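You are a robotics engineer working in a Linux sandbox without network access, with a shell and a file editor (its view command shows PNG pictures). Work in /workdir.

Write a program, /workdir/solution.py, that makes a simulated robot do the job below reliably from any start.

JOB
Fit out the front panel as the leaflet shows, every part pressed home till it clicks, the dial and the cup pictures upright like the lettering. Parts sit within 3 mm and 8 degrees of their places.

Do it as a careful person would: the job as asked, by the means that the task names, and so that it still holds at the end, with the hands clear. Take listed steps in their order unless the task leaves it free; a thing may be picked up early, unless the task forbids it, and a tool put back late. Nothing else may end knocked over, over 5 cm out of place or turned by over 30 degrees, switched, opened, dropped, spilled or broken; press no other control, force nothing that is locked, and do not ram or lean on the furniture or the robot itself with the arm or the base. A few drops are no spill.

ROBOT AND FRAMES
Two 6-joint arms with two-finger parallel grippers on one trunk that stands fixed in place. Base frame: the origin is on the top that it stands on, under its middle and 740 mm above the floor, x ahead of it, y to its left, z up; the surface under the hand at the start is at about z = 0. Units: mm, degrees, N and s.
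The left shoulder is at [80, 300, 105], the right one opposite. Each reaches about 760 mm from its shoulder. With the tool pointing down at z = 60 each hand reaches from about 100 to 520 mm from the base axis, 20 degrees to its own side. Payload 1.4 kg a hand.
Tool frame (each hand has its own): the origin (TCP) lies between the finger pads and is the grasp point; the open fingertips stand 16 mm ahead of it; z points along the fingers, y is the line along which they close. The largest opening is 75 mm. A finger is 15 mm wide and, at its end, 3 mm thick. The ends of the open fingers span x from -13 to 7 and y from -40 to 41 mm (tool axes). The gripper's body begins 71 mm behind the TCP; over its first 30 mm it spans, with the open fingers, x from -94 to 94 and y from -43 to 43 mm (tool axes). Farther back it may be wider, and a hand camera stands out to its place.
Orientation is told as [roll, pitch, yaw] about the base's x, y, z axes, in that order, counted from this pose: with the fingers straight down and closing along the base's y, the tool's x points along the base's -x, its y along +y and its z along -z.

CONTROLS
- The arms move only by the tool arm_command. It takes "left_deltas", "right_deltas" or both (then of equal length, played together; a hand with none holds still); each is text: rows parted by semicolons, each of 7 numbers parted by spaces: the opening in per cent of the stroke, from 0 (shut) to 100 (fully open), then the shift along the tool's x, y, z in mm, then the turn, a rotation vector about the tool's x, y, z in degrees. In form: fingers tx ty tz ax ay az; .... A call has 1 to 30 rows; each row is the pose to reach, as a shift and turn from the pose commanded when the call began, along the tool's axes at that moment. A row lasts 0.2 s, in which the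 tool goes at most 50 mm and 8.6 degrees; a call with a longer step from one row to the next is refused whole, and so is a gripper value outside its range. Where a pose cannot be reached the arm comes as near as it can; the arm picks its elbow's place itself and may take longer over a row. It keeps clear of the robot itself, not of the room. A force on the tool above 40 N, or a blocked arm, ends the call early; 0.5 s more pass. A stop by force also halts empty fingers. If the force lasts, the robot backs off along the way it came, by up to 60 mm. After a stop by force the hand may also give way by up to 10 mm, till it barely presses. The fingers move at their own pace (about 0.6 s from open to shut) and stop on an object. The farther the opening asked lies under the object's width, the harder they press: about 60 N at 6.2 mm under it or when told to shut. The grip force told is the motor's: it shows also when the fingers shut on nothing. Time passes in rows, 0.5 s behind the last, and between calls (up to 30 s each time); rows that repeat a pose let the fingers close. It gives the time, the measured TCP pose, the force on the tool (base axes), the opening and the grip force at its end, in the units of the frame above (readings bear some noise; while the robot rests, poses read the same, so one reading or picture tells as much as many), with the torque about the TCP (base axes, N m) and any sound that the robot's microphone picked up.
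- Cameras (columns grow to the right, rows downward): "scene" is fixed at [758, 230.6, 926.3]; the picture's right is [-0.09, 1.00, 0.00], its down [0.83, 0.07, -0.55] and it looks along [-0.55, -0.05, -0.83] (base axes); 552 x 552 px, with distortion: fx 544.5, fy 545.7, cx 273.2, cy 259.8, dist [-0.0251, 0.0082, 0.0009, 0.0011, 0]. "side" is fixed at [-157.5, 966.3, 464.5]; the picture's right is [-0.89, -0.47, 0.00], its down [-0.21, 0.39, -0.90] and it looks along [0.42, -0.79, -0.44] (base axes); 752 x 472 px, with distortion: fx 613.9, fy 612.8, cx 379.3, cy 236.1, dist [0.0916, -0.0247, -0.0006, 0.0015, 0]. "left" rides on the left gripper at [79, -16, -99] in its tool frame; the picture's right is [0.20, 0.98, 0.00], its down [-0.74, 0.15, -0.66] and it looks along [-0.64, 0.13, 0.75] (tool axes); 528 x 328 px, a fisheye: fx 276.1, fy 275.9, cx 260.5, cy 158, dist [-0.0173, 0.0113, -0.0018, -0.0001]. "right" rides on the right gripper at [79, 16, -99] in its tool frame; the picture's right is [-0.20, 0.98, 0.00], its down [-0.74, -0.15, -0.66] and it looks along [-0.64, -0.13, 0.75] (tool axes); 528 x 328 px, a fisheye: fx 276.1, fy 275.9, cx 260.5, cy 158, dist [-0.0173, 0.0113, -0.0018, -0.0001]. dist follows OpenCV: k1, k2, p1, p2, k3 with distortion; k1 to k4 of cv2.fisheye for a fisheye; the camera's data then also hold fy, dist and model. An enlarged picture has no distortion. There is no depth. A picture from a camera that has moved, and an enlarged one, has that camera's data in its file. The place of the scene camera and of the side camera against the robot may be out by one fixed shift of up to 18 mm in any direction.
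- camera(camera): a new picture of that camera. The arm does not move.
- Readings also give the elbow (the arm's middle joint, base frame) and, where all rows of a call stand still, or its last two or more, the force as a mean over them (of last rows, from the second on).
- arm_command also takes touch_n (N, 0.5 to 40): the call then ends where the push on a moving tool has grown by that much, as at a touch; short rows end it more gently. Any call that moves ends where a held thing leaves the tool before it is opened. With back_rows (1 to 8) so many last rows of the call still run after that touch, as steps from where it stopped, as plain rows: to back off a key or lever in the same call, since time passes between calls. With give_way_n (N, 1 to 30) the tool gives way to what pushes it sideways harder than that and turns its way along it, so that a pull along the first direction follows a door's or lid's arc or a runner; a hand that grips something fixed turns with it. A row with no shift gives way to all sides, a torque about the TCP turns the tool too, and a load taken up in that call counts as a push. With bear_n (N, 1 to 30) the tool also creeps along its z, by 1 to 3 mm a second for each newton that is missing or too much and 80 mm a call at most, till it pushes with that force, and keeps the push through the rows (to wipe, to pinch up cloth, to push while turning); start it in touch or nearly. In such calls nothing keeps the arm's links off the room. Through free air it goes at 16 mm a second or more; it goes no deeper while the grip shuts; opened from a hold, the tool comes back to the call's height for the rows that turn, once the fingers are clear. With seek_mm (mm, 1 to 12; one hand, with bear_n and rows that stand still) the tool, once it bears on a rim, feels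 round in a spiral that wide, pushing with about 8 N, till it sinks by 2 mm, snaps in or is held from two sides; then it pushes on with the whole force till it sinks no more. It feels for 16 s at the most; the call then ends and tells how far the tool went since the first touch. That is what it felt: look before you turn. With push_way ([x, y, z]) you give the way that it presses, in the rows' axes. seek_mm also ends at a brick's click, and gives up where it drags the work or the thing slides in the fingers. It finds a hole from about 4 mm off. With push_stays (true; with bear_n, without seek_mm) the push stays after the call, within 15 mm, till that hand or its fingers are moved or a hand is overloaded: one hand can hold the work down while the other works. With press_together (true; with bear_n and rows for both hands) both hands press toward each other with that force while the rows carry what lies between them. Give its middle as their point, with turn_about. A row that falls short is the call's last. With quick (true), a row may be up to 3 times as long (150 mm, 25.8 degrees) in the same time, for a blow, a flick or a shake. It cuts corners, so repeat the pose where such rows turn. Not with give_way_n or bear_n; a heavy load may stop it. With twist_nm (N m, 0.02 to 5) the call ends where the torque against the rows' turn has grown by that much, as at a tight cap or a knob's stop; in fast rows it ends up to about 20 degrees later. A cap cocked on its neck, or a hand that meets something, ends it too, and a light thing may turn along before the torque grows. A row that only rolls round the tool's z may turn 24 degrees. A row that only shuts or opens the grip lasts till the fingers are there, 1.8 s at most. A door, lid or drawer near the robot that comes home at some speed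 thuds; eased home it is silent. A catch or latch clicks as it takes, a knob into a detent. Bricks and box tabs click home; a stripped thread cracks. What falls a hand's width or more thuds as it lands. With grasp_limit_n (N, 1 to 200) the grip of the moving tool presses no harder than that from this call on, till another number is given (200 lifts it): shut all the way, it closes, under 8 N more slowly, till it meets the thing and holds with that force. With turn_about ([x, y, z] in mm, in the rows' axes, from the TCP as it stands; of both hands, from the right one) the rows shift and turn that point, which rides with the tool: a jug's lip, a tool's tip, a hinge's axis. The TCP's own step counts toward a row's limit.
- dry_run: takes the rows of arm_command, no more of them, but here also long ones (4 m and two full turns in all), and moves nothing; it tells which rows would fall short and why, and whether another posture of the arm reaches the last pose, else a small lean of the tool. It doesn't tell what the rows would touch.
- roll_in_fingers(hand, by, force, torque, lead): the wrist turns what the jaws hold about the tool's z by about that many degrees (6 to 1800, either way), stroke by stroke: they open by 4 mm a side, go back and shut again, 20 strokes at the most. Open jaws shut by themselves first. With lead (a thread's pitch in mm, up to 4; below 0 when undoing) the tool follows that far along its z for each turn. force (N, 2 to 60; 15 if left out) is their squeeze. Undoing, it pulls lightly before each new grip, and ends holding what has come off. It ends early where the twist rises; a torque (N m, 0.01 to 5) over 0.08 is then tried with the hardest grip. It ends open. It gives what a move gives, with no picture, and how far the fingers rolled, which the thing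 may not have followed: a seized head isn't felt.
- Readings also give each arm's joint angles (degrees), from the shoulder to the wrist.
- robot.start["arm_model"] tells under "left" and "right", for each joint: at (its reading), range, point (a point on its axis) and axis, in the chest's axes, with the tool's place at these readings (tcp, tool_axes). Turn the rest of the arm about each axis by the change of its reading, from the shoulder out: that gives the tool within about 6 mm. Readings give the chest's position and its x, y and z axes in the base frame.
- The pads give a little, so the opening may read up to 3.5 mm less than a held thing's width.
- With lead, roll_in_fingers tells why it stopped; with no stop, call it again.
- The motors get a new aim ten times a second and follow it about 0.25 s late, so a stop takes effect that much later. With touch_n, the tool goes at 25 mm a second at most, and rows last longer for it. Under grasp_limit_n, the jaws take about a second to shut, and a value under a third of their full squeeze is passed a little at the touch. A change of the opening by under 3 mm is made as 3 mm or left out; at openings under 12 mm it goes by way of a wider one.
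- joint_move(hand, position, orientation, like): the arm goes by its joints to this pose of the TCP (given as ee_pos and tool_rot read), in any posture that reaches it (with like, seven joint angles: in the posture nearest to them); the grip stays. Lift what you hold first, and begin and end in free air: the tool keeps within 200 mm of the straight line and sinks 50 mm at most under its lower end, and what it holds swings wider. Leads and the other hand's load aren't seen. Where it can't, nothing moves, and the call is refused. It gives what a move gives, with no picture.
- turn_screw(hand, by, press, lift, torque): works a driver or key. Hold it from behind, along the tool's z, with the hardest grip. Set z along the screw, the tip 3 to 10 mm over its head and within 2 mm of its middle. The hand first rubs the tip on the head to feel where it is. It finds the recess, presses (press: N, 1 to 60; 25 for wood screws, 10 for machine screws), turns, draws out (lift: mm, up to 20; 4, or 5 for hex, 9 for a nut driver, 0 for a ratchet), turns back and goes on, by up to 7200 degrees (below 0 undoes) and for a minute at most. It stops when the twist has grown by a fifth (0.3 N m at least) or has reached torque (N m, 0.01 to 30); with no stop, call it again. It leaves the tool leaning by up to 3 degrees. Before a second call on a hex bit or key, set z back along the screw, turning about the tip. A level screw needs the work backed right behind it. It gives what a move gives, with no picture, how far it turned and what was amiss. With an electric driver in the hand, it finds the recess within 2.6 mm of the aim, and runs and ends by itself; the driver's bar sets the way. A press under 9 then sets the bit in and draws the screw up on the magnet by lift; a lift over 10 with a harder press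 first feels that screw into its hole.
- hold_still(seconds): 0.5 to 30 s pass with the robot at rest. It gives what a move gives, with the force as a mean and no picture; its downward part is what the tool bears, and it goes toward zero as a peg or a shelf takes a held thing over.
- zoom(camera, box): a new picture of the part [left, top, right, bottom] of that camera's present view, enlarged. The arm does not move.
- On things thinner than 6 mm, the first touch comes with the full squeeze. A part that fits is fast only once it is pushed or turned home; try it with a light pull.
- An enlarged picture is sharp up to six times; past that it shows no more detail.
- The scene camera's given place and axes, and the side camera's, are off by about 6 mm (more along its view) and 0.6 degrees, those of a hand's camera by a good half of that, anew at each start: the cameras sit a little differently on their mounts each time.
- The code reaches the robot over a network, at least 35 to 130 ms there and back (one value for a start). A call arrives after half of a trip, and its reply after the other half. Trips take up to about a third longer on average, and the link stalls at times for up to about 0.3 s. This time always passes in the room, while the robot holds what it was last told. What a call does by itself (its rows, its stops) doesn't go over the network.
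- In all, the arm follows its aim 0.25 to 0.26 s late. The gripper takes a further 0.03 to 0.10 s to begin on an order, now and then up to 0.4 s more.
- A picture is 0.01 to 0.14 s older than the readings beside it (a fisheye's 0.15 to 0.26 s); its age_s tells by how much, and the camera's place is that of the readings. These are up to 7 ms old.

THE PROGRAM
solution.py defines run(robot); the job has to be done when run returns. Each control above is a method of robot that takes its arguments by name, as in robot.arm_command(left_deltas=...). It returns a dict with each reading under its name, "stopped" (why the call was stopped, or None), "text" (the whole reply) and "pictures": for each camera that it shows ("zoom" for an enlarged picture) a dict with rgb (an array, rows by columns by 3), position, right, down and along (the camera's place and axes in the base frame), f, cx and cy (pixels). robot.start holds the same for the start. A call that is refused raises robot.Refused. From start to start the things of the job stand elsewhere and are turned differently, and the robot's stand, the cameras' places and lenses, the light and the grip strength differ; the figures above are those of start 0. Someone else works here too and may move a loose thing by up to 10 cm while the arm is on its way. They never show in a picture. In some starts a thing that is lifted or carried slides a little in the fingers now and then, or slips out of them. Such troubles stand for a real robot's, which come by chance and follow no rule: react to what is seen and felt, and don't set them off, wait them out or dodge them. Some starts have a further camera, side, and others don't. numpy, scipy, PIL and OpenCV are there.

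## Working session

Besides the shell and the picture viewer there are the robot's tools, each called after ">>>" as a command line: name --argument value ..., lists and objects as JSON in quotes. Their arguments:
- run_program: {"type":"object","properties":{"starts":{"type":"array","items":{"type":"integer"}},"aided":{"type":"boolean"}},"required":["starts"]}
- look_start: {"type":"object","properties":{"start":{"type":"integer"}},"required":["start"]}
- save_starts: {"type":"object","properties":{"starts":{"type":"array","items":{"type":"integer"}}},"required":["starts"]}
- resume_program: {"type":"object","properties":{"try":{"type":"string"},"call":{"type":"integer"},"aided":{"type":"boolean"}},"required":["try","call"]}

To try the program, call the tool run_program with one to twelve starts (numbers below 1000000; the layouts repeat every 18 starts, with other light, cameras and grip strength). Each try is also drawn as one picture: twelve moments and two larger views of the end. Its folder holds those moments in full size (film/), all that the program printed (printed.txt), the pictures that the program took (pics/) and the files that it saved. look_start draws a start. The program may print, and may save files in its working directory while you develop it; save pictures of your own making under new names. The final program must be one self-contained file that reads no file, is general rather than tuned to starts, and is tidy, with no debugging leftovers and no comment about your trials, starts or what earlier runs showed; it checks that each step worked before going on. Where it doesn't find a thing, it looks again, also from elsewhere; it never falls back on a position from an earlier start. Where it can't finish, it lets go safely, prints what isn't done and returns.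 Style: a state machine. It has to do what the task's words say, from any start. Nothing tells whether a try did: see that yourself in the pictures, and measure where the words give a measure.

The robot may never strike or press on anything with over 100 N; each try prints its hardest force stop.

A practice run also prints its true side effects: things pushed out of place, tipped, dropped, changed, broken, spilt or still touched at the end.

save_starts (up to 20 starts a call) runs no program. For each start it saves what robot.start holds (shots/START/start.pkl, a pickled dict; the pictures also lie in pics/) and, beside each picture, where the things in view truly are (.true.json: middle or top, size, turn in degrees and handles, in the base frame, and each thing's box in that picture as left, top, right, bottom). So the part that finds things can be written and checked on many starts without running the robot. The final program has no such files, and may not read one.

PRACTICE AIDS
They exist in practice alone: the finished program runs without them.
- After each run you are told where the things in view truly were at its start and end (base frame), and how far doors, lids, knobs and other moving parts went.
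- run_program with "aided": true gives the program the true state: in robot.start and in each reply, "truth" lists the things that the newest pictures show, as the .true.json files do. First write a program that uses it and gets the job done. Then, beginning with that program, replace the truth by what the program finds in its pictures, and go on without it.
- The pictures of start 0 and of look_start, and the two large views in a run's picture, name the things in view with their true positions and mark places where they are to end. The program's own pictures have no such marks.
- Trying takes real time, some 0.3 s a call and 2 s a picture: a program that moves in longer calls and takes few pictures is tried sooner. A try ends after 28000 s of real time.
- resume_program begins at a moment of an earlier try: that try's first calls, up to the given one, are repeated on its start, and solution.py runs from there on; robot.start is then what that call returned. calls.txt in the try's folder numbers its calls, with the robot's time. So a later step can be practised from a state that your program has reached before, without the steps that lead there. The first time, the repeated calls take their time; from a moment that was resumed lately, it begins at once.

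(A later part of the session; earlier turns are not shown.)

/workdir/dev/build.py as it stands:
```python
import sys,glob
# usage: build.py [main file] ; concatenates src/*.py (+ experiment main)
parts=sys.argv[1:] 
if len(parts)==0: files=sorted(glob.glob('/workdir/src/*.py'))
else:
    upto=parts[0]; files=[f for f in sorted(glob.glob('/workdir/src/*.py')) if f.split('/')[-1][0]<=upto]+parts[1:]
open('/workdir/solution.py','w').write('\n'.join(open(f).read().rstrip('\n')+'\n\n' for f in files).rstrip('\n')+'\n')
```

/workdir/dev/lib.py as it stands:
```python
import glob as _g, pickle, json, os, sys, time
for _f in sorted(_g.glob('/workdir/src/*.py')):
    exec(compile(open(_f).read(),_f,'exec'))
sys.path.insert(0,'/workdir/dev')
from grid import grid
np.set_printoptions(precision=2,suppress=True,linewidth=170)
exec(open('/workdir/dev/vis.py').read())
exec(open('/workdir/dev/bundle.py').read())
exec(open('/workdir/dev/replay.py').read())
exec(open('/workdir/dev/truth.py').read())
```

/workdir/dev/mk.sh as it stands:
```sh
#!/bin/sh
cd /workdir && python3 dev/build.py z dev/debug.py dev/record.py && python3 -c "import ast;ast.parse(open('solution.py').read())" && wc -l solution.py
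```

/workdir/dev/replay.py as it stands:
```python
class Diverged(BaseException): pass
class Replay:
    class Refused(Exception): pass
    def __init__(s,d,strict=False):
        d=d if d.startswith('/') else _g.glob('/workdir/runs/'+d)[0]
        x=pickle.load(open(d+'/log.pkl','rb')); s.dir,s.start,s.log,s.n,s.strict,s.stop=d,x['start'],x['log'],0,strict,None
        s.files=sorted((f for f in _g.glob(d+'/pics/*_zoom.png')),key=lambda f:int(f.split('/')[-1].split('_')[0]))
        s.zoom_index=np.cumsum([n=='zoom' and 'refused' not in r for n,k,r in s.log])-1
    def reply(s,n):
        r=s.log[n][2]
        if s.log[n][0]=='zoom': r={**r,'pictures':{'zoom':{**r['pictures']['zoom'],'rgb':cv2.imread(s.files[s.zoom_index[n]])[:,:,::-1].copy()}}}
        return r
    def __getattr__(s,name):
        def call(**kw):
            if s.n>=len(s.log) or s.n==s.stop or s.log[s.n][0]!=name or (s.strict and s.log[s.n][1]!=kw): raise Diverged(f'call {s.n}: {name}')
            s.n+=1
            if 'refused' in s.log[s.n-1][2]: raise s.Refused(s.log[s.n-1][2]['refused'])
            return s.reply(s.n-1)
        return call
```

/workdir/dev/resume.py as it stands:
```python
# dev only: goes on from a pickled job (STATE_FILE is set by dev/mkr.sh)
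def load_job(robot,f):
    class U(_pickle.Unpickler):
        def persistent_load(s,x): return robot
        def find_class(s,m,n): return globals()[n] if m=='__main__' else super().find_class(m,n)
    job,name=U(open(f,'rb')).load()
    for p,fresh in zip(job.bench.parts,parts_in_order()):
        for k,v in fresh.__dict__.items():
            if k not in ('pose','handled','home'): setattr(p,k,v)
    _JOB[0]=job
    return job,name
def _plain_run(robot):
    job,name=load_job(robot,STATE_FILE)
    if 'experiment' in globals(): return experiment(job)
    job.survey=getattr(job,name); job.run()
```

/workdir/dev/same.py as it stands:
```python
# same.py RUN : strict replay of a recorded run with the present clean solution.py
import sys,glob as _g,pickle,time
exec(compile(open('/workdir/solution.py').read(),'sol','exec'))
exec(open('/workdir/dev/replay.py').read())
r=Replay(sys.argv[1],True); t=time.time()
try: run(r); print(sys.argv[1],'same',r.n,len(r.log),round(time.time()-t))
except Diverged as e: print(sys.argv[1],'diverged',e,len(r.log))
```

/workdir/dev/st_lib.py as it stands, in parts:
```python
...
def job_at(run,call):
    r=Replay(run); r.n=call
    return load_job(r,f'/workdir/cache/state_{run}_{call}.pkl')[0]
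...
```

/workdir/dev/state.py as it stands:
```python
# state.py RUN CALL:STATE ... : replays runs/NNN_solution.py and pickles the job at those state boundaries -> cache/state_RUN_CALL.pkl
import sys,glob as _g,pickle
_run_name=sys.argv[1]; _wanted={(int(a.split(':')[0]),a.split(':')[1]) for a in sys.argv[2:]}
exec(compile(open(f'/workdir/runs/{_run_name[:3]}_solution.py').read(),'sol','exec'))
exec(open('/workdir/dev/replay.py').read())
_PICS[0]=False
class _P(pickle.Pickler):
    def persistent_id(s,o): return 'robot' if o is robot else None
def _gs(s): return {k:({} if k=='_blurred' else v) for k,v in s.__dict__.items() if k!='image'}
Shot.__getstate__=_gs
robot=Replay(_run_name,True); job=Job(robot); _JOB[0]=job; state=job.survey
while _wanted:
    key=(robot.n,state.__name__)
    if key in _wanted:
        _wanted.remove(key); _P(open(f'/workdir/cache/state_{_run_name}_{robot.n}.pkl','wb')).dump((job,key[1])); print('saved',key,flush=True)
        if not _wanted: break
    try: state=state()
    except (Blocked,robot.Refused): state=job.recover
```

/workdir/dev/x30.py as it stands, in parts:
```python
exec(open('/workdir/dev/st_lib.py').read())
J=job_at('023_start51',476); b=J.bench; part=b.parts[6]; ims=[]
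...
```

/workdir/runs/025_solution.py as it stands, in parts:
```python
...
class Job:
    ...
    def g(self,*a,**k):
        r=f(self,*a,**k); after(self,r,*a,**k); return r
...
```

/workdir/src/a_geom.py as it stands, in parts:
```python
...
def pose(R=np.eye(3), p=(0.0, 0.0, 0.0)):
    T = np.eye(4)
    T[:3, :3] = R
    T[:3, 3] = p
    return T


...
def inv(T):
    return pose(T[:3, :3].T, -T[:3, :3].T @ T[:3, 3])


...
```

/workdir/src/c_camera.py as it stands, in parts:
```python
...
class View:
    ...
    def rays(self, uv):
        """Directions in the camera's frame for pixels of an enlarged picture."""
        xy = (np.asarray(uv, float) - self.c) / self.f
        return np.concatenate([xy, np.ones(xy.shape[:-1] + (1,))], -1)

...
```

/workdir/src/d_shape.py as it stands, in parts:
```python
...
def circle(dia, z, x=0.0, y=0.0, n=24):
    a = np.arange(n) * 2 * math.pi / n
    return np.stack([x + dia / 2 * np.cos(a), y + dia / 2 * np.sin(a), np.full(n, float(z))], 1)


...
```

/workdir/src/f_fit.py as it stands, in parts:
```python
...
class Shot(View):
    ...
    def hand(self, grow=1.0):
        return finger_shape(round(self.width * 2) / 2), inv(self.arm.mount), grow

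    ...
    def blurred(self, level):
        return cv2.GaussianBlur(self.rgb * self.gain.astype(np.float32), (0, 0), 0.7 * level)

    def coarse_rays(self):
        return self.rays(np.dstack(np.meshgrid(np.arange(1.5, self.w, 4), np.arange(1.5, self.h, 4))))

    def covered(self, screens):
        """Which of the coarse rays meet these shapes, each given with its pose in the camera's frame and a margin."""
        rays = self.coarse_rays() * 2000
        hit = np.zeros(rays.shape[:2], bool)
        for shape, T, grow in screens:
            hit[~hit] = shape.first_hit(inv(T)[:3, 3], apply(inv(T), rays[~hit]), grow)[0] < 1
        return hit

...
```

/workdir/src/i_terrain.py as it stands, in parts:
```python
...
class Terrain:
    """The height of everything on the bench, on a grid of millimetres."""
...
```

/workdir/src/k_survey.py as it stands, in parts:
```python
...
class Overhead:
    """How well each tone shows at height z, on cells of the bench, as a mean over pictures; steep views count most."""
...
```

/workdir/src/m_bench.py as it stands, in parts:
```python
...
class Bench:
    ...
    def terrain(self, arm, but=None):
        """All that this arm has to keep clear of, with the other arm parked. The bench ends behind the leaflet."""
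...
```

```bash
cd /workdir && dev/mk.sh && cp solution.py runs/026_solution.py
```

```text
2617 solution.py
```

>>> run_program --starts '[61,62,63,64,66,54]'

```text
start 61: the program ran to its end; ended at 371 s after 155 calls; force stops 0; side effects: none; picture: runs/026_start61/film.png
truly, at the start (base frame, mm): front panel middle [303.0, 228.0, 27.0], turned 62.0 degrees; white button cap middle [601.0, 414.0, 9.0], turned -15.0 degrees; yellow button cap middle [713.0, 219.0, 9.0], turned -12.0 degrees; green button cap middle [524.0, 60.0, 12.0], turned 126.0 degrees; blue button cap middle [496.0, 227.0, 11.0], turned 121.0 degrees; red button cap middle [473.0, 1.0, 9.0], turned -80.0 degrees; panel gauge middle [250.0, -148.0, 22.0], turned -119.0 degrees; green pilot lens middle [393.0, -71.0, 8.0], turned 79.0 degrees; orange pilot lens middle [552.0, 257.0, 16.0], turned -72.0 degrees; mains rocker middle [148.0, -113.0, 13.0], turned -49.0 degrees; walnut knob middle [535.0, 392.0, 14.0], turned -174.0 degrees; walnut knob middle [140.0, -13.0, 14.0], turned 0.0 degrees; brass union nut middle [203.0, -411.0, 12.0], turned -136.0 degrees; brass union nut middle [229.0, -438.0, 12.0], turned 117.0 degrees; kitting board middle [546.0, 182.0, 4.0], turned -131.0 degrees; brass union nut middle [180.0, -435.0, 12.0], turned -60.0 degrees
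truly, at the end (base frame, mm): front panel middle [303.0, 228.0, 27.0], turned 62.0 degrees; white button cap middle [601.0, 414.0, 9.0], turned -15.0 degrees; yellow button cap middle [713.0, 219.0, 9.0], turned -12.0 degrees; green button cap middle [524.0, 60.0, 12.0], turned 126.0 degrees; blue button cap middle [496.0, 227.0, 11.0], turned 121.0 degrees; red button cap middle [473.0, 1.0, 9.0], turned -80.0 degrees; panel gauge middle [250.0, -148.0, 22.0], turned -119.0 degrees; green pilot lens middle [393.0, -71.0, 8.0], turned 79.0 degrees; orange pilot lens middle [552.0, 257.0, 16.0], turned -72.0 degrees; mains rocker middle [148.0, -113.0, 13.0], turned -49.0 degrees; walnut knob middle [535.0, 392.0, 14.0], turned -174.0 degrees; walnut knob middle [140.0, -13.0, 14.0], turned 0.0 degrees; brass union nut middle [157.0, -458.0, 12.0], turned 86.0 degrees; brass union nut middle [180.0, -435.0, 12.0], turned -60.0 degrees; brass union nut middle [203.0, -411.0, 12.0], turned -136.0 degrees; parts bin middle [219.0, -474.0, 30.0], turned -135.0 degrees
Not fitted: white cap, yellow cap, green cap, blue cap, red cap, gauge, orange lens, green lens, rocker, steam knob, water knob
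calls 155 real 592 cpu 270 mem 233 began 41:33

start 62: the program ran to its end; ended at 959 s after 528 calls; force stops 0; side effects: none; picture: runs/026_start62/film.png
truly, at the start (base frame, mm): front panel middle [202.0, -222.0, 27.0], turned -84.0 degrees; white button cap middle [364.0, 67.0, 9.0], turned 53.0 degrees; yellow button cap middle [447.0, -273.0, 9.0], turned 124.0 degrees; green button cap middle [443.0, -114.0, 17.0], turned 92.0 degrees; blue button cap middle [365.0, -213.0, 17.0], turned -16.0 degrees; red button cap middle [314.0, 85.0, 9.0], turned -2.0 degrees; panel gauge middle [232.0, -578.0, 18.0], turned -167.0 degrees; green pilot lens middle [335.0, -582.0, 8.0], turned -39.0 degrees; orange pilot lens middle [429.0, -437.0, 8.0], turned -58.0 degrees; mains rocker middle [359.0, -475.0, 21.0], turned 40.0 degrees; walnut knob middle [38.0, 84.0, 14.0], turned -165.0 degrees; walnut knob middle [-18.0, -423.0, 14.0], turned 137.0 degrees; kitting board middle [355.0, -405.0, 15.0], turned -90.0 degrees; leaflet middle [578.0, -278.0, 133.0], turned -91.0 degrees; kitting board middle [394.0, -114.0, 4.0], turned -89.0 degrees
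truly, at the end (base frame, mm): front panel middle [201.0, -221.0, 27.0], turned -84.0 degrees; white button cap middle [194.0, -155.0, 43.0], turned -84.0 degrees; yellow button cap middle [197.0, -186.0, 43.0], turned -83.0 degrees; green button cap middle [200.0, -216.0, 43.0], turned -84.0 degrees; blue button cap middle [204.0, -247.0, 43.0], turned -84.0 degrees; red button cap middle [207.0, -278.0, 43.0], turned 96.0 degrees; panel gauge middle [187.0, -97.0, 28.0], turned -84.0 degrees; green pilot lens middle [234.0, -318.0, 31.0], turned -145.0 degrees; orange pilot lens middle [190.0, -323.0, 31.0], turned -112.0 degrees; mains rocker middle [216.0, -363.0, 31.0], turned -84.0 degrees; walnut knob middle [181.0, -32.0, 54.0], turned 158.0 degrees; walnut knob middle [221.0, -410.0, 54.0], turned -173.0 degrees; kitting board middle [355.0, -405.0, 15.0], turned -90.0 degrees
All parts are fitted.
calls 528 real 951 cpu 102 mem 378 began 41:34

start 63: the program ran to its end; ended at 1268 s after 635 calls; force stops 0; side effects: none; picture: runs/026_start63/film.png
truly, at the start (base frame, mm): front panel middle [200.0, -54.0, 27.0], turned -96.0 degrees; white button cap middle [297.0, 221.0, 10.0], turned 114.0 degrees; yellow button cap middle [342.0, 15.0, 17.0], turned -122.0 degrees; green button cap middle [458.0, 250.0, 9.0], turned -145.0 degrees; blue button cap middle [396.0, 150.0, 17.0], turned 123.0 degrees; red button cap middle [438.0, 69.0, 11.0], turned 131.0 degrees; panel gauge middle [237.0, -404.0, 18.0], turned -152.0 degrees; green pilot lens middle [312.0, -110.0, 16.0], turned -41.0 degrees; orange pilot lens middle [419.0, 0.0, 15.0], turned -24.0 degrees; mains rocker middle [313.0, -44.0, 13.0], turned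 -89.0 degrees; walnut knob middle [171.0, 252.0, 14.0], turned 79.0 degrees; walnut knob middle [365.0, -402.0, 14.0], turned 96.0 degrees; kitting board middle [355.0, -205.0, 15.0], turned -90.0 degrees; kitting board middle [366.0, 120.0, 4.0], turned -88.0 degrees; leaflet middle [555.0, -109.0, 133.0], turned -92.0 degrees; brass union nut middle [534.0, -547.0, 12.0], turned -91.0 degrees
truly, at the end (base frame, mm): front panel middle [200.0, -53.0, 27.0], turned -96.0 degrees; white button cap middle [207.0, 13.0, 43.0], turned -95.0 degrees; yellow button cap middle [203.0, -17.0, 43.0], turned -96.0 degrees; green button cap middle [200.0, -48.0, 43.0], turned -96.0 degrees; blue button cap middle [197.0, -79.0, 43.0], turned -96.0 degrees; red button cap middle [194.0, -110.0, 43.0], turned -96.0 degrees; panel gauge middle [213.0, 71.0, 28.0], turned -96.0 degrees; green pilot lens middle [211.0, -155.0, 31.0], turned -29.0 degrees; orange pilot lens middle [167.0, -150.0, 31.0], turned 61.0 degrees; mains rocker middle [185.0, -194.0, 31.0], turned -95.0 degrees; walnut knob middle [219.0, 136.0, 54.0], turned -18.0 degrees; walnut knob middle [180.0, -242.0, 54.0], turned 82.0 degrees
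All parts are fitted.
calls 635 real 1181 cpu 151 mem 511 began 41:33

start 64: the program ran to its end; ended at 1288 s after 686 calls; force stops 0; side effects: none; picture: runs/026_start64/film.png
truly, at the start (base frame, mm): front panel middle [234.0, -10.0, 27.0], turned -88.0 degrees; white button cap middle [306.0, 236.0, 10.0], turned 107.0 degrees; yellow button cap middle [359.0, 61.0, 17.0], turned 74.0 degrees; green button cap middle [474.0, 58.0, 9.0], turned 125.0 degrees; blue button cap middle [116.0, 171.0, 9.0], turned -177.0 degrees; red button cap middle [220.0, 302.0, 9.0], turned -165.0 degrees; panel gauge middle [439.0, -203.0, 23.0], turned -136.0 degrees; green pilot lens middle [472.0, -1.0, 8.0], turned 124.0 degrees; orange pilot lens middle [442.0, -69.0, 8.0], turned 44.0 degrees; mains rocker middle [335.0, -312.0, 13.0], turned 97.0 degrees; walnut knob middle [409.0, 331.0, 14.0], turned 166.0 degrees; walnut knob middle [231.0, -309.0, 14.0], turned 90.0 degrees; kitting board middle [377.0, 147.0, 4.0], turned -88.0 degrees; kitting board middle [380.0, -126.0, 15.0], turned -90.0 degrees; brass union nut middle [584.0, -497.0, 12.0], turned -91.0 degrees; leaflet middle [622.0, 85.0, 133.0], turned -90.0 degrees
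truly, at the end (base frame, mm): front panel middle [234.0, -10.0, 27.0], turned -88.0 degrees; white button cap middle [231.0, 57.0, 43.0], turned -88.0 degrees; yellow button cap middle [232.0, 26.0, 43.0], turned -88.0 degrees; green button cap middle [233.0, -5.0, 43.0], turned -88.0 degrees; blue button cap middle [235.0, -36.0, 43.0], turned -87.0 degrees; red button cap middle [236.0, -67.0, 43.0], turned 93.0 degrees; panel gauge middle [229.0, 115.0, 28.0], turned -88.0 degrees; green pilot lens middle [259.0, -109.0, 31.0], turned 52.0 degrees; orange pilot lens middle [215.0, -110.0, 31.0], turned 149.0 degrees; mains rocker middle [239.0, -152.0, 31.0], turned -88.0 degrees; walnut knob middle [227.0, 180.0, 54.0], turned 67.0 degrees; walnut knob middle [240.0, -200.0, 54.0], turned 3.0 degrees
All parts are fitted.
calls 686 real 1215 cpu 156 mem 449 began 41:47

start 66: the program ran to its end; ended at 249 s after 116 calls; force stops 0; side effects: none; picture: runs/026_start66/film.png
truly, at the start (base frame, mm): front panel middle [246.0, 2.0, 27.0], turned 84.0 degrees; white button cap middle [236.0, 375.0, 9.0], turned 35.0 degrees; yellow button cap middle [468.0, 346.0, 9.0], turned -34.0 degrees; green button cap middle [484.0, 2.0, 9.0], turned -77.0 degrees; blue button cap middle [401.0, 322.0, 9.0], turned 24.0 degrees; red button cap middle [422.0, 115.0, 17.0], turned 106.0 degrees; panel gauge middle [381.0, -367.0, 18.0], turned -110.0 degrees; green pilot lens middle [402.0, -214.0, 16.0], turned 125.0 degrees; orange pilot lens middle [472.0, -184.0, 11.0], turned 38.0 degrees; mains rocker middle [318.0, -268.0, 13.0], turned -16.0 degrees; walnut knob middle [178.0, 316.0, 14.0], turned 1.0 degrees; walnut knob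 middle [144.0, -415.0, 14.0], turned -53.0 degrees; kitting board middle [412.0, -159.0, 15.0], turned -90.0 degrees; kitting board middle [395.0, 120.0, 4.0], turned -91.0 degrees; leaflet middle [631.0, 46.0, 133.0], turned -92.0 degrees; brass union nut middle [584.0, -563.0, 12.0], turned 131.0 degrees
truly, at the end (base frame, mm): front panel middle [246.0, 2.0, 27.0], turned 84.0 degrees; white button cap middle [236.0, 375.0, 9.0], turned 35.0 degrees; yellow button cap middle [468.0, 346.0, 9.0], turned -34.0 degrees; green button cap middle [484.0, 2.0, 9.0], turned -77.0 degrees; blue button cap middle [401.0, 322.0, 9.0], turned 24.0 degrees; red button cap middle [422.0, 115.0, 17.0], turned 106.0 degrees; panel gauge middle [381.0, -367.0, 18.0], turned -110.0 degrees; green pilot lens middle [402.0, -214.0, 16.0], turned 125.0 degrees; orange pilot lens middle [472.0, -184.0, 11.0], turned 38.0 degrees; mains rocker middle [318.0, -268.0, 13.0], turned -16.0 degrees; walnut knob middle [235.0, 293.0, 14.0], turned 3.0 degrees; walnut knob middle [144.0, -415.0, 14.0], turned -53.0 degrees
Not fitted: white cap, yellow cap, green cap, blue cap, red cap, gauge, orange lens, green lens, rocker, steam knob, water knob
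calls 116 real 427 cpu 171 mem 230 began 41:34

start 54: the program ran to its end; ended at 903 s after 516 calls; force stops 0; side effects: none; picture: runs/026_start54/film.png
truly, at the start (base frame, mm): front panel middle [240.0, 197.0, 27.0], turned -100.0 degrees; white button cap middle [347.0, 525.0, 9.0], turned -179.0 degrees; yellow button cap middle [183.0, 482.0, 9.0], turned 22.0 degrees; green button cap middle [137.0, 468.0, 9.0], turned -48.0 degrees; blue button cap middle [387.0, 444.0, 17.0], turned -58.0 degrees; red button cap middle [255.0, 596.0, 9.0], turned -142.0 degrees; panel gauge middle [478.0, -80.0, 26.0], turned 160.0 degrees; green pilot lens middle [418.0, 366.0, 16.0], turned -168.0 degrees; orange pilot lens middle [395.0, 166.0, 9.0], turned -135.0 degrees; mains rocker middle [440.0, 191.0, 13.0], turned -20.0 degrees; walnut knob middle [134.0, 555.0, 14.0], turned 31.0 degrees; walnut knob middle [201.0, -111.0, 14.0], turned 123.0 degrees; kitting board middle [405.0, 355.0, 4.0], turned -90.0 degrees; leaflet middle [611.0, 232.0, 133.0], turned -89.0 degrees; brass union nut middle [584.0, -297.0, 12.0], turned -91.0 degrees; brass union nut middle [584.0, -330.0, 12.0], turned -15.0 degrees
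truly, at the end (base frame, mm): front panel middle [240.0, 197.0, 27.0], turned -100.0 degrees; white button cap middle [252.0, 263.0, 43.0], turned -100.0 degrees; yellow button cap middle [246.0, 232.0, 43.0], turned -100.0 degrees; green button cap middle [241.0, 202.0, 43.0], turned -100.0 degrees; blue button cap middle [236.0, 171.0, 43.0], turned -100.0 degrees; red button cap middle [230.0, 141.0, 43.0], turned 80.0 degrees; panel gauge middle [262.0, 320.0, 28.0], turned -101.0 degrees; green pilot lens middle [244.0, 95.0, 31.0], turned 26.0 degrees; orange pilot lens middle [201.0, 102.0, 31.0], turned -9.0 degrees; mains rocker middle [215.0, 57.0, 31.0], turned 80.0 degrees; walnut knob middle [273.0, 384.0, 54.0], turned -70.0 degrees; walnut knob middle [207.0, 10.0, 54.0], turned 24.0 degrees; kitting board middle [405.0, 355.0, 4.0], turned -90.0 degrees; cam ring middle [243.0, -853.0, 19.0], turned -55.0 degrees
All parts are fitted.
calls 516 real 892 cpu 92 mem 448 began 41:47
```

```bash
cd /workdir; cut -c1-170 runs/026_start66/debug.txt | awk '{k=$2 $3; if(k!=p) print; p=k}' | head -90
```

```text
0 == survey   t 0.00
56   panel True [246.    5.6  84.1]
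73 == take_stock   t 101.20
76   sight water knob [176. 296.  14.] s0.85 a0.89 q0.64 sh0.8 [232.9 295.   13.6] up [ 0. -0.  1.] v1
78   sight steam knob [176. 296.  14.] None
83   sight rocker [ 306. -266.   14.] s0.94 a0.98 q0.78 sh1.0 [ 315.3 -267.8   12.5] up [1.  0.  0.1] v4
85   sight green lens [470.   2.  14.] s0.22 a0.62 q0.11 sh1.0 [470.3   2.3  12.8] up [0.9 0.  0.5] v5
87   sight orange lens [ 136. -388.   14.] None
91   sight gauge [412. -62.  26.] s0.17 a0.74 q0.11 sh0.8 [355.6 -77.7  29. ] up [-0.3 -0.4  0.9] v8
111   sight red cap [416. 120.  14.] s0.86 a0.95 q0.64 sh1.0 [421.4 115.5  16.2] up [-0.  0.  1.] v17
113   sight blue cap [386. 322.  14.] s0.70 a0.80 q0.48 sh1.0 [401.3 323.6   8.2] up [0. 0. 1.] v18
113   sight green cap [470.   2.  14.] s0.70 a0.93 q0.55 sh1.0 [480.6   0.5   7.9] up [ 0. -0.  1.] v19
115   sight yellow cap [454. 348.  14.] s0.69 a0.96 q0.54 sh1.0 [467.3 348.5   8. ] up [ 0. -0.  1.] v20
115   sight white cap [412. -62.  26.] s0.41 a0.92 q0.30 sh1.0 [431.9 -57.8  16.5] up [ 0.  0. -1.] v21
115 !! NoWay no place to look from
115 == recover   t 215.10
115 == take_stock   t 215.10
115   sight white cap [412. -62.  26.] s0.41 a0.92 q0.30 sh1.0 [431.9 -57.8  16.5] up [ 0.  0. -1.] v27
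115 !! NoWay no place to look from
115 == recover   t 215.10
115 == take_stock   t 215.10
115   sight white cap [412. -62.  26.] s0.41 a0.92 q0.30 sh1.0 [431.9 -57.8  16.5] up [ 0.  0. -1.] v33
115 !! NoWay no place to look from
115 == recover   t 215.10
115 == take_stock   t 215.10
115   sight white cap [412. -62.  26.] s0.41 a0.92 q0.30 sh1.0 [431.9 -57.8  16.5] up [ 0.  0. -1.] v39
115 !! NoWay no place to look from
115 == recover   t 215.10
115 == take_stock   t 215.10
115   sight white cap [412. -62.  26.] s0.41 a0.92 q0.30 sh1.0 [431.9 -57.8  16.5] up [ 0.  0. -1.] v45
115 !! NoWay no place to look from
115 == recover   t 215.10
115 == take_stock   t 215.10
115   sight white cap [412. -62.  26.] s0.41 a0.92 q0.30 sh1.0 [431.9 -57.8  16.5] up [ 0.  0. -1.] v51
115 !! NoWay no place to look from
115 == recover   t 215.10
115 == take_stock   t 215.10
115   sight white cap [412. -62.  26.] s0.41 a0.92 q0.30 sh1.0 [431.9 -57.8  16.5] up [ 0.  0. -1.] v57
115 !! NoWay no place to look from
115 == recover   t 215.10
115 == take_stock   t 215.10
115   sight white cap [412. -62.  26.] s0.41 a0.92 q0.30 sh1.0 [431.9 -57.8  16.5] up [ 0.  0. -1.] v63
115 !! NoWay no place to look from
115 == recover   t 215.10
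115 == take_stock   t 215.10
115   sight white cap [412. -62.  26.] s0.41 a0.92 q0.30 sh1.0 [431.9 -57.8  16.5] up [ 0.  0. -1.] v69
115 !! NoWay no place to look from
115 == recover   t 215.10
115 == take_stock   t 215.10
115   sight white cap [412. -62.  26.] s0.41 a0.92 q0.30 sh1.0 [431.9 -57.8  16.5] up [ 0.  0. -1.] v75
115 !! NoWay no place to look from
115 == recover   t 215.10
115 == take_stock   t 215.10
115   sight white cap [412. -62.  26.] s0.41 a0.92 q0.30 sh1.0 [431.9 -57.8  16.5] up [ 0.  0. -1.] v81
115 !! NoWay no place to look from
115 == recover   t 215.10
115 == take_stock   t 215.10
115   sight white cap [412. -62.  26.] s0.41 a0.92 q0.30 sh1.0 [431.9 -57.8  16.5] up [ 0.  0. -1.] v87
115 !! NoWay no place to look from
115 == recover   t 215.10
115 == take_stock   t 215.10
115   sight white cap [412. -62.  26.] s0.41 a0.92 q0.30 sh1.0 [431.9 -57.8  16.5] up [ 0.  0. -1.] v93
115 !! NoWay no place to look from
115 == recover   t 215.10
115 == take_stock   t 215.10
115   sight white cap [412. -62.  26.] s0.41 a0.92 q0.30 sh1.0 [431.9 -57.8  16.5] up [ 0.  0. -1.] v99
115 !! NoWay no place to look from
115 == recover   t 215.10
115 == take_stock   t 215.10
115   sight white cap [412. -62.  26.] s0.41 a0.92 q0.30 sh1.0 [431.9 -57.8  16.5] up [ 0.  0. -1.] v105
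115 !! NoWay no place to look from
115 == recover   t 215.10
115 == take_stock   t 215.10
115   sight white cap [412. -62.  26.] s0.41 a0.92 q0.30 sh1.0 [431.9 -57.8  16.5] up [ 0.  0. -1.] v111
115 !! NoWay no place to look from
115 == recover   t 215.10
115 == take_stock   t 215.10
115   sight white cap [412. -62.  26.] s0.41 a0.92 q0.30 sh1.0 [431.9 -57.8  16.5] up [ 0.  0. -1.] v117
115 !! NoWay no place to look from
115 == recover   t 215.10
115 == take_stock   t 215.10
115   sight white cap [412. -62.  26.] s0.41 a0.92 q0.30 sh1.0 [431.9 -57.8  16.5] up [ 0.  0. -1.] v123
115 !! NoWay no place to look from
115 == recover   t 215.10
115 == take_stock   t 215.10
115   sight white cap [412. -62.  26.] s0.41 a0.92 q0.30 sh1.0 [431.9 -57.8  16.5] up [ 0.  0. -1.] v129
115 !! NoWay no place to look from
115 == recover   t 215.10
115 == take_stock   t 215.10
115   sight white cap [412. -62.  26.] s0.41 a0.92 q0.30 sh1.0 [431.9 -57.8  16.5] up [ 0.  0. -1.] v135
```

```bash
cd /workdir && cut -c1-170 runs/026_start61/debug.txt | head -100
```

```text
0 == survey   t 0.00
56   panel True [303.6 227.5  61.6]
74 == take_stock   t 96.50
78   sight water knob [510. 382.  14.] s0.78 a0.85 q0.58 sh1.0 [534.9 393.4  11.7] up [-0.  0.  1.] v1
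78   sight steam knob [510. 382.  14.] None
80   sight steam knob [132. -24.  14.] s0.78 a0.90 q0.63 sh1.0 [140.3 -14.5  15.1] up [0. 0. 1.] v2
82   sight rocker [462.   0.  14.] s0.18 a0.45 q0.07 sh1.0 [467.   -6.1  16.2] up [0. 0. 1.] v3
84   sight rocker [ 140. -106.   14.] s0.62 a0.98 q0.51 sh1.0 [ 145.4 -115.2   13.1] up [1.  0.  0.1] v4
86   sight green lens [518.  60.  14.] s0.32 a0.79 q0.16 sh1.0 [524.1  53.8  17. ] up [ 0. -0.  1.] v5
88   sight green lens [394. -84.  14.] s0.95 a0.98 q0.75 sh1.0 [392.6 -75.1  10.8] up [1.  0.  0.2] v6
90   sight orange lens [552. 266.  14.] s0.95 a0.98 q0.74 sh1.0 [552.9 254.7  16.8] up [ 1.  -0.1  0.2] v7
92   sight gauge [394.  42.  26.] s0.31 a0.97 q0.28 sh1.0 [392.5  41.   26.6] up [-0. -0.  1.] v8
94   sight gauge [360.  12.  26.] s0.10 a0.84 q0.08 sh0.9 [391.6  19.9  32.7] up [0.4 0.1 0.9] v9
97   sight gauge [-48. 320.  14.] s0.13 a0.60 q0.07 sh0.7 [-104.7  310.6   17.7] up [ 0. -0.  1.] v10
101   sight gauge [ 258. -160.   14.] s0.89 a0.98 q0.80 sh1.0 [ 245.4 -148.5   16.6] up [-0.1  0.   1. ] v11
101   sight red cap [462.   0.  14.] s0.84 a0.92 q0.61 sh1.0 [472.1  -2.7   9.9] up [ 0. -0.  1.] v12
104   sight blue cap [496. 226.  14.] s0.83 a0.87 q0.57 sh1.0 [495.2 226.8  10.5] up [-1. -0. -0.] v13
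106   sight blue cap [495.2 226.8  10.5] s0.83 a0.88 q0.63 sh1.0 [492.8 226.8  10.5] up [-1.  0.  0.] v14
106   sight green cap [518.  60.  14.] s0.90 a0.98 q0.74 sh1.0 [524.4  57.3   7.1] up [0.3 0.  1. ] v15
108   sight yellow cap [684. 192.  14.] s0.69 a0.89 q0.52 sh1.0 [702.2 219.6   8. ] up [-0.  0.  1.] v16
108   sight white cap [394.  42.  26.] s0.37 a1.00 q0.27 sh1.0 [407.3  54.7  16.5] up [-0.  0. -1.] v17
108   sight white cap [360.  12.  26.] s0.15 a1.00 q0.11 sh1.0 [373.   20.   16.5] up [-0. -0. -1.] v18
108   sight white cap [-48. 320.  14.] s0.52 a0.81 q0.31 sh1.0 [-82.1 318.1  16.5] up [-0.  0. -1.] v19
110   sight white cap [546. 216.  14.] s0.36 a0.99 q0.26 sh1.0 [541.8 233.6  16.5] up [-0.  0. -1.] v20
112   sight white cap [576. 298.  14.] s0.47 a1.00 q0.37 sh1.0 [590.  294.2   8.5] up [-0. -0. -1.] v21
114   sight white cap [442. 346.  14.] s0.00 a0.00 q0.00 sh0.0 [419.5 346.5  13.9] up [ 0.  1. -0.] v22
116   sight white cap [466. 388.  14.] s0.00 a0.00 q0.00 sh0.0 [440.  390.7  15.9] up [0.  0.5 0.9] v23
118   sight white cap [400. 268.  14.] s0.00 a0.00 q0.00 sh0.0 [388.4 292.5  16.3] up [-0.5 -0.   0.9] v24
120   sight white cap [364. 202.  14.] s0.00 a0.00 q0.00 sh0.0 [361.9 241.8  16.4] up [-0.5 -0.   0.9] v25
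122   sight white cap [324. 126.  14.] s0.00 a0.00 q0.00 sh0.0 [307.6 138.   13.9] up [0. 1. 0.] v26
125   sight white cap [592.  86.  14.] s0.30 a0.98 q0.24 sh1.0 [619.9  68.5  17.1] up [ 0. -1.  0.] v27
127   sight white cap [619.9  68.5  17.1] s0.31 a0.95 q0.24 sh1.0 [652.3 101.4  18.8] up [-1.  0. -0.] v28
129   sight white cap [450. 180.  26.] s0.30 a1.00 q0.23 sh1.0 [483.5 166.3  16.5] up [-0.  0. -1.] v29
131   sight white cap [483.5 166.3  16.5] s0.28 a1.00 q0.21 sh1.0 [482.5 162.   16.5] up [-0.  0. -1.] v30
134   sight white cap [570.  66.  14.] s0.29 a0.99 q0.23 sh1.0 [623.5  69.4  16.4] up [-0.  0. -1.] v31
136   sight white cap [623.5  69.4  16.4] s0.44 a0.99 q0.34 sh1.0 [611.5  82.4  21.4] up [-1.   0.1 -0.3] v32
139   sight white cap [-60. 380.  14.] s0.34 a0.98 q0.26 sh1.0 [-29.6 367.8  16.5] up [-0. -0. -1.] v33
141   sight white cap [-29.6 367.8  16.5] s0.52 a0.97 q0.37 sh1.0 [-50.  348.3  16.5] up [ 0. -0. -1.] v34
143   sight white cap [590.  294.2   8.5] s0.50 a1.00 q0.36 sh1.0 [594.3 290.9  16.6] up [ 0.  0. -1.] v35
146   sight white cap [594.3 290.9  16.6] s0.50 a1.00 q0.38 sh1.0 [590.5 294.8   9.3] up [ 0.  0. -1.] v36
148   sight white cap [590.5 294.8   9.3] s0.36 a1.00 q0.28 sh1.0 [581.5 267.6  16.5] up [ 0. -0. -1.] v37
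151   sight white cap [-50.  348.3  16.5] s0.05 a0.68 q0.03 sh1.0 [-42.1 361.7  16.5] up [ 0.  0. -1.] v38
153   sight white cap [-50.  348.3  16.5] s0.26 a0.79 q0.17 sh1.0 [-39.9 360.9  17.9] up [-0.  1.  0.] v39
153 !! NoWay no free way
153 == recover   t 331.60
153 == take_stock   t 331.60
153   sight white cap [394.  42.  26.] s0.37 a1.00 q0.27 sh1.0 [407.3  54.7  16.5] up [-0.  0. -1.] v40
153   sight white cap [360.  12.  26.] s0.15 a1.00 q0.11 sh1.0 [373.   20.   16.5] up [-0. -0. -1.] v41
153   sight white cap [-48. 320.  14.] s0.52 a0.81 q0.31 sh1.0 [-82.1 318.1  16.5] up [-0.  0. -1.] v42
153   sight white cap [546. 216.  14.] s0.36 a0.99 q0.26 sh1.0 [541.8 233.6  16.5] up [-0.  0. -1.] v43
153   sight white cap [576. 298.  14.] s0.47 a1.00 q0.37 sh1.0 [590.  294.2   8.5] up [-0. -0. -1.] v44
153   sight white cap [442. 346.  14.] s0.00 a0.00 q0.00 sh0.0 [419.5 346.5  13.9] up [ 0.  1. -0.] v45
153   sight white cap [466. 388.  14.] s0.00 a0.00 q0.00 sh0.0 [440.  390.7  15.9] up [0.  0.5 0.9] v46
153   sight white cap [400. 268.  14.] s0.00 a0.00 q0.00 sh0.0 [388.4 292.5  16.3] up [-0.5 -0.   0.9] v47
153   sight white cap [364. 202.  14.] s0.00 a0.00 q0.00 sh0.0 [361.9 241.8  16.4] up [-0.5 -0.   0.9] v48
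153   sight white cap [324. 126.  14.] s0.00 a0.00 q0.00 sh0.0 [307.6 138.   13.9] up [0. 1. 0.] v49
153   sight white cap [592.  86.  14.] s0.30 a0.98 q0.24 sh1.0 [619.9  68.5  17.1] up [ 0. -1.  0.] v50
153 !! NoWay no free way
153 == recover   t 331.60
153 == take_stock   t 331.60
153   sight white cap [394.  42.  26.] s0.37 a1.00 q0.27 sh1.0 [407.3  54.7  16.5] up [-0.  0. -1.] v51
153   sight white cap [360.  12.  26.] s0.15 a1.00 q0.11 sh1.0 [373.   20.   16.5] up [-0. -0. -1.] v52
153   sight white cap [-48. 320.  14.] s0.52 a0.81 q0.31 sh1.0 [-82.1 318.1  16.5] up [-0.  0. -1.] v53
153   sight white cap [546. 216.  14.] s0.36 a0.99 q0.26 sh1.0 [541.8 233.6  16.5] up [-0.  0. -1.] v54
153   sight white cap [576. 298.  14.] s0.47 a1.00 q0.37 sh1.0 [590.  294.2   8.5] up [-0. -0. -1.] v55
153   sight white cap [442. 346.  14.] s0.00 a0.00 q0.00 sh0.0 [419.5 346.5  13.9] up [ 0.  1. -0.] v56
153   sight white cap [466. 388.  14.] s0.00 a0.00 q0.00 sh0.0 [440.  390.7  15.9] up [0.  0.5 0.9] v57
153   sight white cap [400. 268.  14.] s0.00 a0.00 q0.00 sh0.0 [388.4 292.5  16.3] up [-0.5 -0.   0.9] v58
153   sight white cap [364. 202.  14.] s0.00 a0.00 q0.00 sh0.0 [361.9 241.8  16.4] up [-0.5 -0.   0.9] v59
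153   sight white cap [324. 126.  14.] s0.00 a0.00 q0.00 sh0.0 [307.6 138.   13.9] up [0. 1. 0.] v60
153   sight white cap [592.  86.  14.] s0.30 a0.98 q0.24 sh1.0 [619.9  68.5  17.1] up [ 0. -1.  0.] v61
153 !! NoWay no free way
153 == recover   t 331.60
153 == take_stock   t 331.60
153   sight white cap [394.  42.  26.] s0.37 a1.00 q0.27 sh1.0 [407.3  54.7  16.5] up [-0.  0. -1.] v62
153   sight white cap [360.  12.  26.] s0.15 a1.00 q0.11 sh1.0 [373.   20.   16.5] up [-0. -0. -1.] v63
153   sight white cap [-48. 320.  14.] s0.52 a0.81 q0.31 sh1.0 [-82.1 318.1  16.5] up [-0.  0. -1.] v64
153   sight white cap [546. 216.  14.] s0.36 a0.99 q0.26 sh1.0 [541.8 233.6  16.5] up [-0.  0. -1.] v65
153   sight white cap [576. 298.  14.] s0.47 a1.00 q0.37 sh1.0 [590.  294.2   8.5] up [-0. -0. -1.] v66
153   sight white cap [442. 346.  14.] s0.00 a0.00 q0.00 sh0.0 [419.5 346.5  13.9] up [ 0.  1. -0.] v67
153   sight white cap [466. 388.  14.] s0.00 a0.00 q0.00 sh0.0 [440.  390.7  15.9] up [0.  0.5 0.9] v68
153   sight white cap [400. 268.  14.] s0.00 a0.00 q0.00 sh0.0 [388.4 292.5  16.3] up [-0.5 -0.   0.9] v69
153   sight white cap [364. 202.  14.] s0.00 a0.00 q0.00 sh0.0 [361.9 241.8  16.4] up [-0.5 -0.   0.9] v70
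153   sight white cap [324. 126.  14.] s0.00 a0.00 q0.00 sh0.0 [307.6 138.   13.9] up [0. 1. 0.] v71
153   sight white cap [592.  86.  14.] s0.30 a0.98 q0.24 sh1.0 [619.9  68.5  17.1] up [ 0. -1.  0.] v72
153 !! NoWay no free way
153 == recover   t 331.60
153 == take_stock   t 331.60
153   sight white cap [394.  42.  26.] s0.37 a1.00 q0.27 sh1.0 [407.3  54.7  16.5] up [-0.  0. -1.] v73
153   sight white cap [360.  12.  26.] s0.15 a1.00 q0.11 sh1.0 [373.   20.   16.5] up [-0. -0. -1.] v74
153   sight white cap [-48. 320.  14.] s0.52 a0.81 q0.31 sh1.0 [-82.1 318.1  16.5] up [-0.  0. -1.] v75
153   sight white cap [546. 216.  14.] s0.36 a0.99 q0.26 sh1.0 [541.8 233.6  16.5] up [-0.  0. -1.] v76
153   sight white cap [576. 298.  14.] s0.47 a1.00 q0.37 sh1.0 [590.  294.2   8.5] up [-0. -0. -1.] v77
153   sight white cap [442. 346.  14.] s0.00 a0.00 q0.00 sh0.0 [419.5 346.5  13.9] up [ 0.  1. -0.] v78
153   sight white cap [466. 388.  14.] s0.00 a0.00 q0.00 sh0.0 [440.  390.7  15.9] up [0.  0.5 0.9] v79
153   sight white cap [400. 268.  14.] s0.00 a0.00 q0.00 sh0.0 [388.4 292.5  16.3] up [-0.5 -0.   0.9] v80
153   sight white cap [364. 202.  14.] s0.00 a0.00 q0.00 sh0.0 [361.9 241.8  16.4] up [-0.5 -0.   0.9] v81
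153   sight white cap [324. 126.  14.] s0.00 a0.00 q0.00 sh0.0 [307.6 138.   13.9] up [0. 1. 0.] v82
153   sight white cap [592.  86.  14.] s0.30 a0.98 q0.24 sh1.0 [619.9  68.5  17.1] up [ 0. -1.  0.] v83
153 !! NoWay no free way
```

```bash
cd /workdir && cat dev/st_lib.py dev/grid.py; (OMP_NUM_THREADS=1 python3 dev/state.py 026_start66 73:take_stock & OMP_NUM_THREADS=1 python3 dev/state.py 026_start61 74:take_stock; wait); python3 dev/grid.py 2 600 runs/026_start66/pics/000_scene.png runs/026_start61/pics/000_scene.png; ls runs/026_start66/pics | head -8
```

```text
# offline work on a pickled job: J=job_at('020_start7',163)
exec(open('/workdir/dev/lib.py').read())
import pickle as _pickle
_JOB=[None]
exec(open('/workdir/dev/resume.py').read())
def job_at(run,call):
    r=Replay(run); r.n=call
    return load_job(r,f'/workdir/cache/state_{run}_{call}.pkl')[0]
def shot_at(J,call):
    """the zoom whose reply made the call count reach `call`"""
    r=J.robot; n=call-1
    while r.log[n][0]!='zoom': n-=1
    for k in range(max(0,n-6),n):
        if r.log[k][0]!='zoom' and 'refused' not in r.log[k][2]:
            for a in J.bench.arms: a.take(r.log[k][2])
    r.n=n; kw=r.log[n][1]
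    return J.bench.arms[kw['camera']=='right'].zoom(kw['box'])
import sys,cv2,numpy as np
def grid(out,files,cols=3,size=None,label=True):
    ims=[cv2.imread(f) if isinstance(f,str) else f for f in files]
    if size: ims=[cv2.resize(i,(size,int(size*i.shape[0]/i.shape[1])),interpolation=cv2.INTER_CUBIC if size>i.shape[1] else cv2.INTER_AREA) for i in ims]
    h=max(i.shape[0] for i in ims); w=max(i.shape[1] for i in ims)
    rows=(len(ims)+cols-1)//cols
    g=np.zeros((rows*h,cols*w,3),np.uint8)
    for k,i in enumerate(ims):
        r,c=divmod(k,cols); g[r*h:r*h+i.shape[0],c*w:c*w+i.shape[1]]=i
        if label and isinstance(files[k],str): cv2.putText(g,files[k].split('/')[-1][:-4],(c*w+3,r*h+14),0,0.5,(255,0,255),1)
    cv2.imwrite(out,g)
if __name__=='__main__':
    grid('/workdir/pics/g.png',sys.argv[3:],int(sys.argv[1]),int(sys.argv[2]) or None)
saved (74, 'take_stock')
saved (73, 'take_stock')
000_left.json
000_left.png
000_right.json
000_right.png
000_scene.json
000_scene.png
000_side.json
000_side.png
```

View /workdir/pics/g.png

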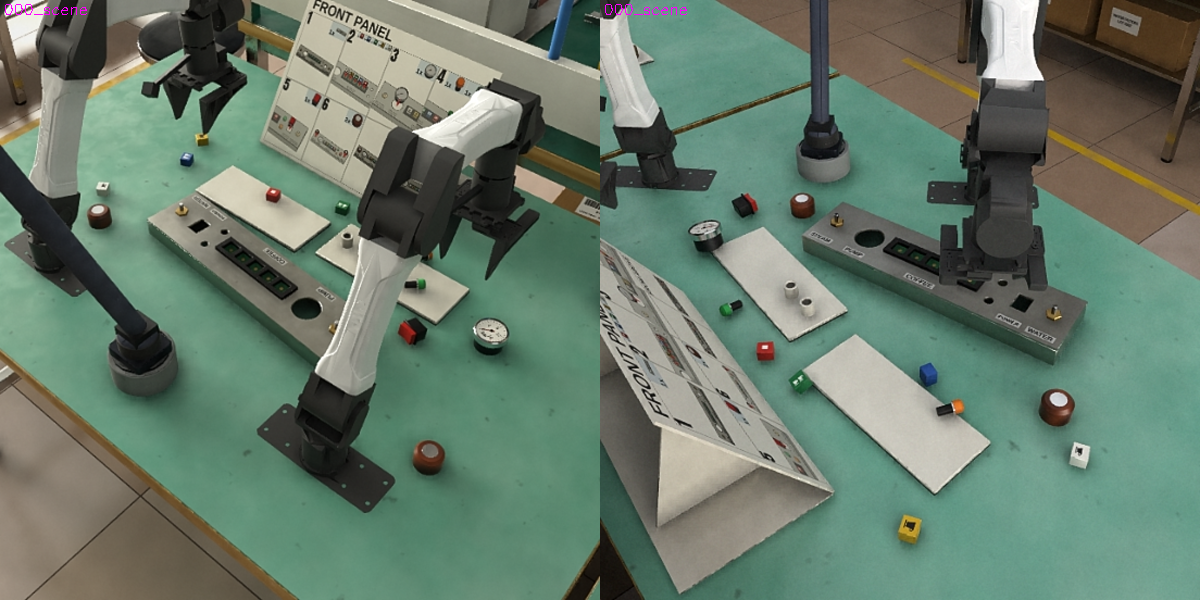

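```bash
cd /workdir && cat > dev/map.py <<'EOF'
# map.py RUN:CALL ... : mosaic with spots, and terrain -> pics/g.png
import sys
exec(open('/workdir/dev/st_lib.py').read())
def mosaic(b,z=10):
    acc=np.zeros(Overhead.SIZE+(3,),np.float32); W=np.zeros(Overhead.SIZE,np.float32)
    cells=np.array([[0,2,Terrain.CORNER[0]],[2,0,Terrain.CORNER[1]],[0,0,z],[0,0,1.0]])
    for shot in b.shots:
        back=inv(shot.pose); rays=shot.coarse_rays(); steep=np.maximum(0,-(rays@back[:3,2])/np.linalg.norm(rays,axis=2))
        clear=~shot.covered([shot.hand(2)])&(steep>.3)
        w=cv2.resize((clear*steep**5*(250/shot.pose[2,3])**2).astype(np.float32),(shot.w,shot.h),interpolation=cv2.INTER_NEAREST); w=cv2.erode(w,np.ones((3,3)),borderValue=0)
        H=np.array([[shot.f[0],0,shot.c[0]],[0,shot.f[1],shot.c[1]],[0,0,1]])@back[:3]@cells
        w,rgb=(cv2.warpPerspective(x,H,Overhead.SIZE[::-1],flags=cv2.INTER_LINEAR|cv2.WARP_INVERSE_MAP) for x in (w,shot.blurred(1)))
        w*=H[2,0]*np.arange(Overhead.SIZE[1])+(H[2,1]*np.arange(Overhead.SIZE[0])+H[2,2])[:,None]>0
        acc+=w[...,None]*rgb; W+=w
    return np.clip(acc/np.maximum(W,1e-9)[...,None],0,255).astype(np.uint8)[:,:,::-1].copy()
def draw_map(b):
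    m=mosaic(b)
    for s in b.spots:
        if s.cue in('white','dark'):
            u=((s.point[1::-1]-Terrain.CORNER[::-1])/2).astype(int); cv2.circle(m,tuple(map(int,u)),9,(255,0,255) if s.cue=='white' else (0,0,255),1); cv2.putText(m,f'{s.strength:.2f}'[1:],(int(u[0])+9,int(u[1])),0,.4,(255,0,255))
    h=b.terrain(None).heights[::2,::2]; t=cv2.applyColorMap(np.clip(h*1.5,0,255).astype(np.uint8),cv2.COLORMAP_JET)
    return np.hstack([m,t])[60:560]
if __name__=='__main__':
    out=[]
    for a in sys.argv[1:]:
        run_,call=a.split(':'); J=job_at(run_,int(call)); out.append(draw_map(J.bench)); L=J.bench.leaflet
        print(a,'leaflet',None if L is None else (L[:2,3].round(),round(math.degrees(math.atan2(L[1,0],L[0,0])))))
    cv2.imwrite('/workdir/pics/g.png',np.vstack(out))
EOF
python3 dev/map.py 026_start66:73 026_start61:74
```

```text
026_start66:73 leaflet (array([529.,  49.]), -92)
026_start61:74 leaflet (array([513., -15.]), -138)
```

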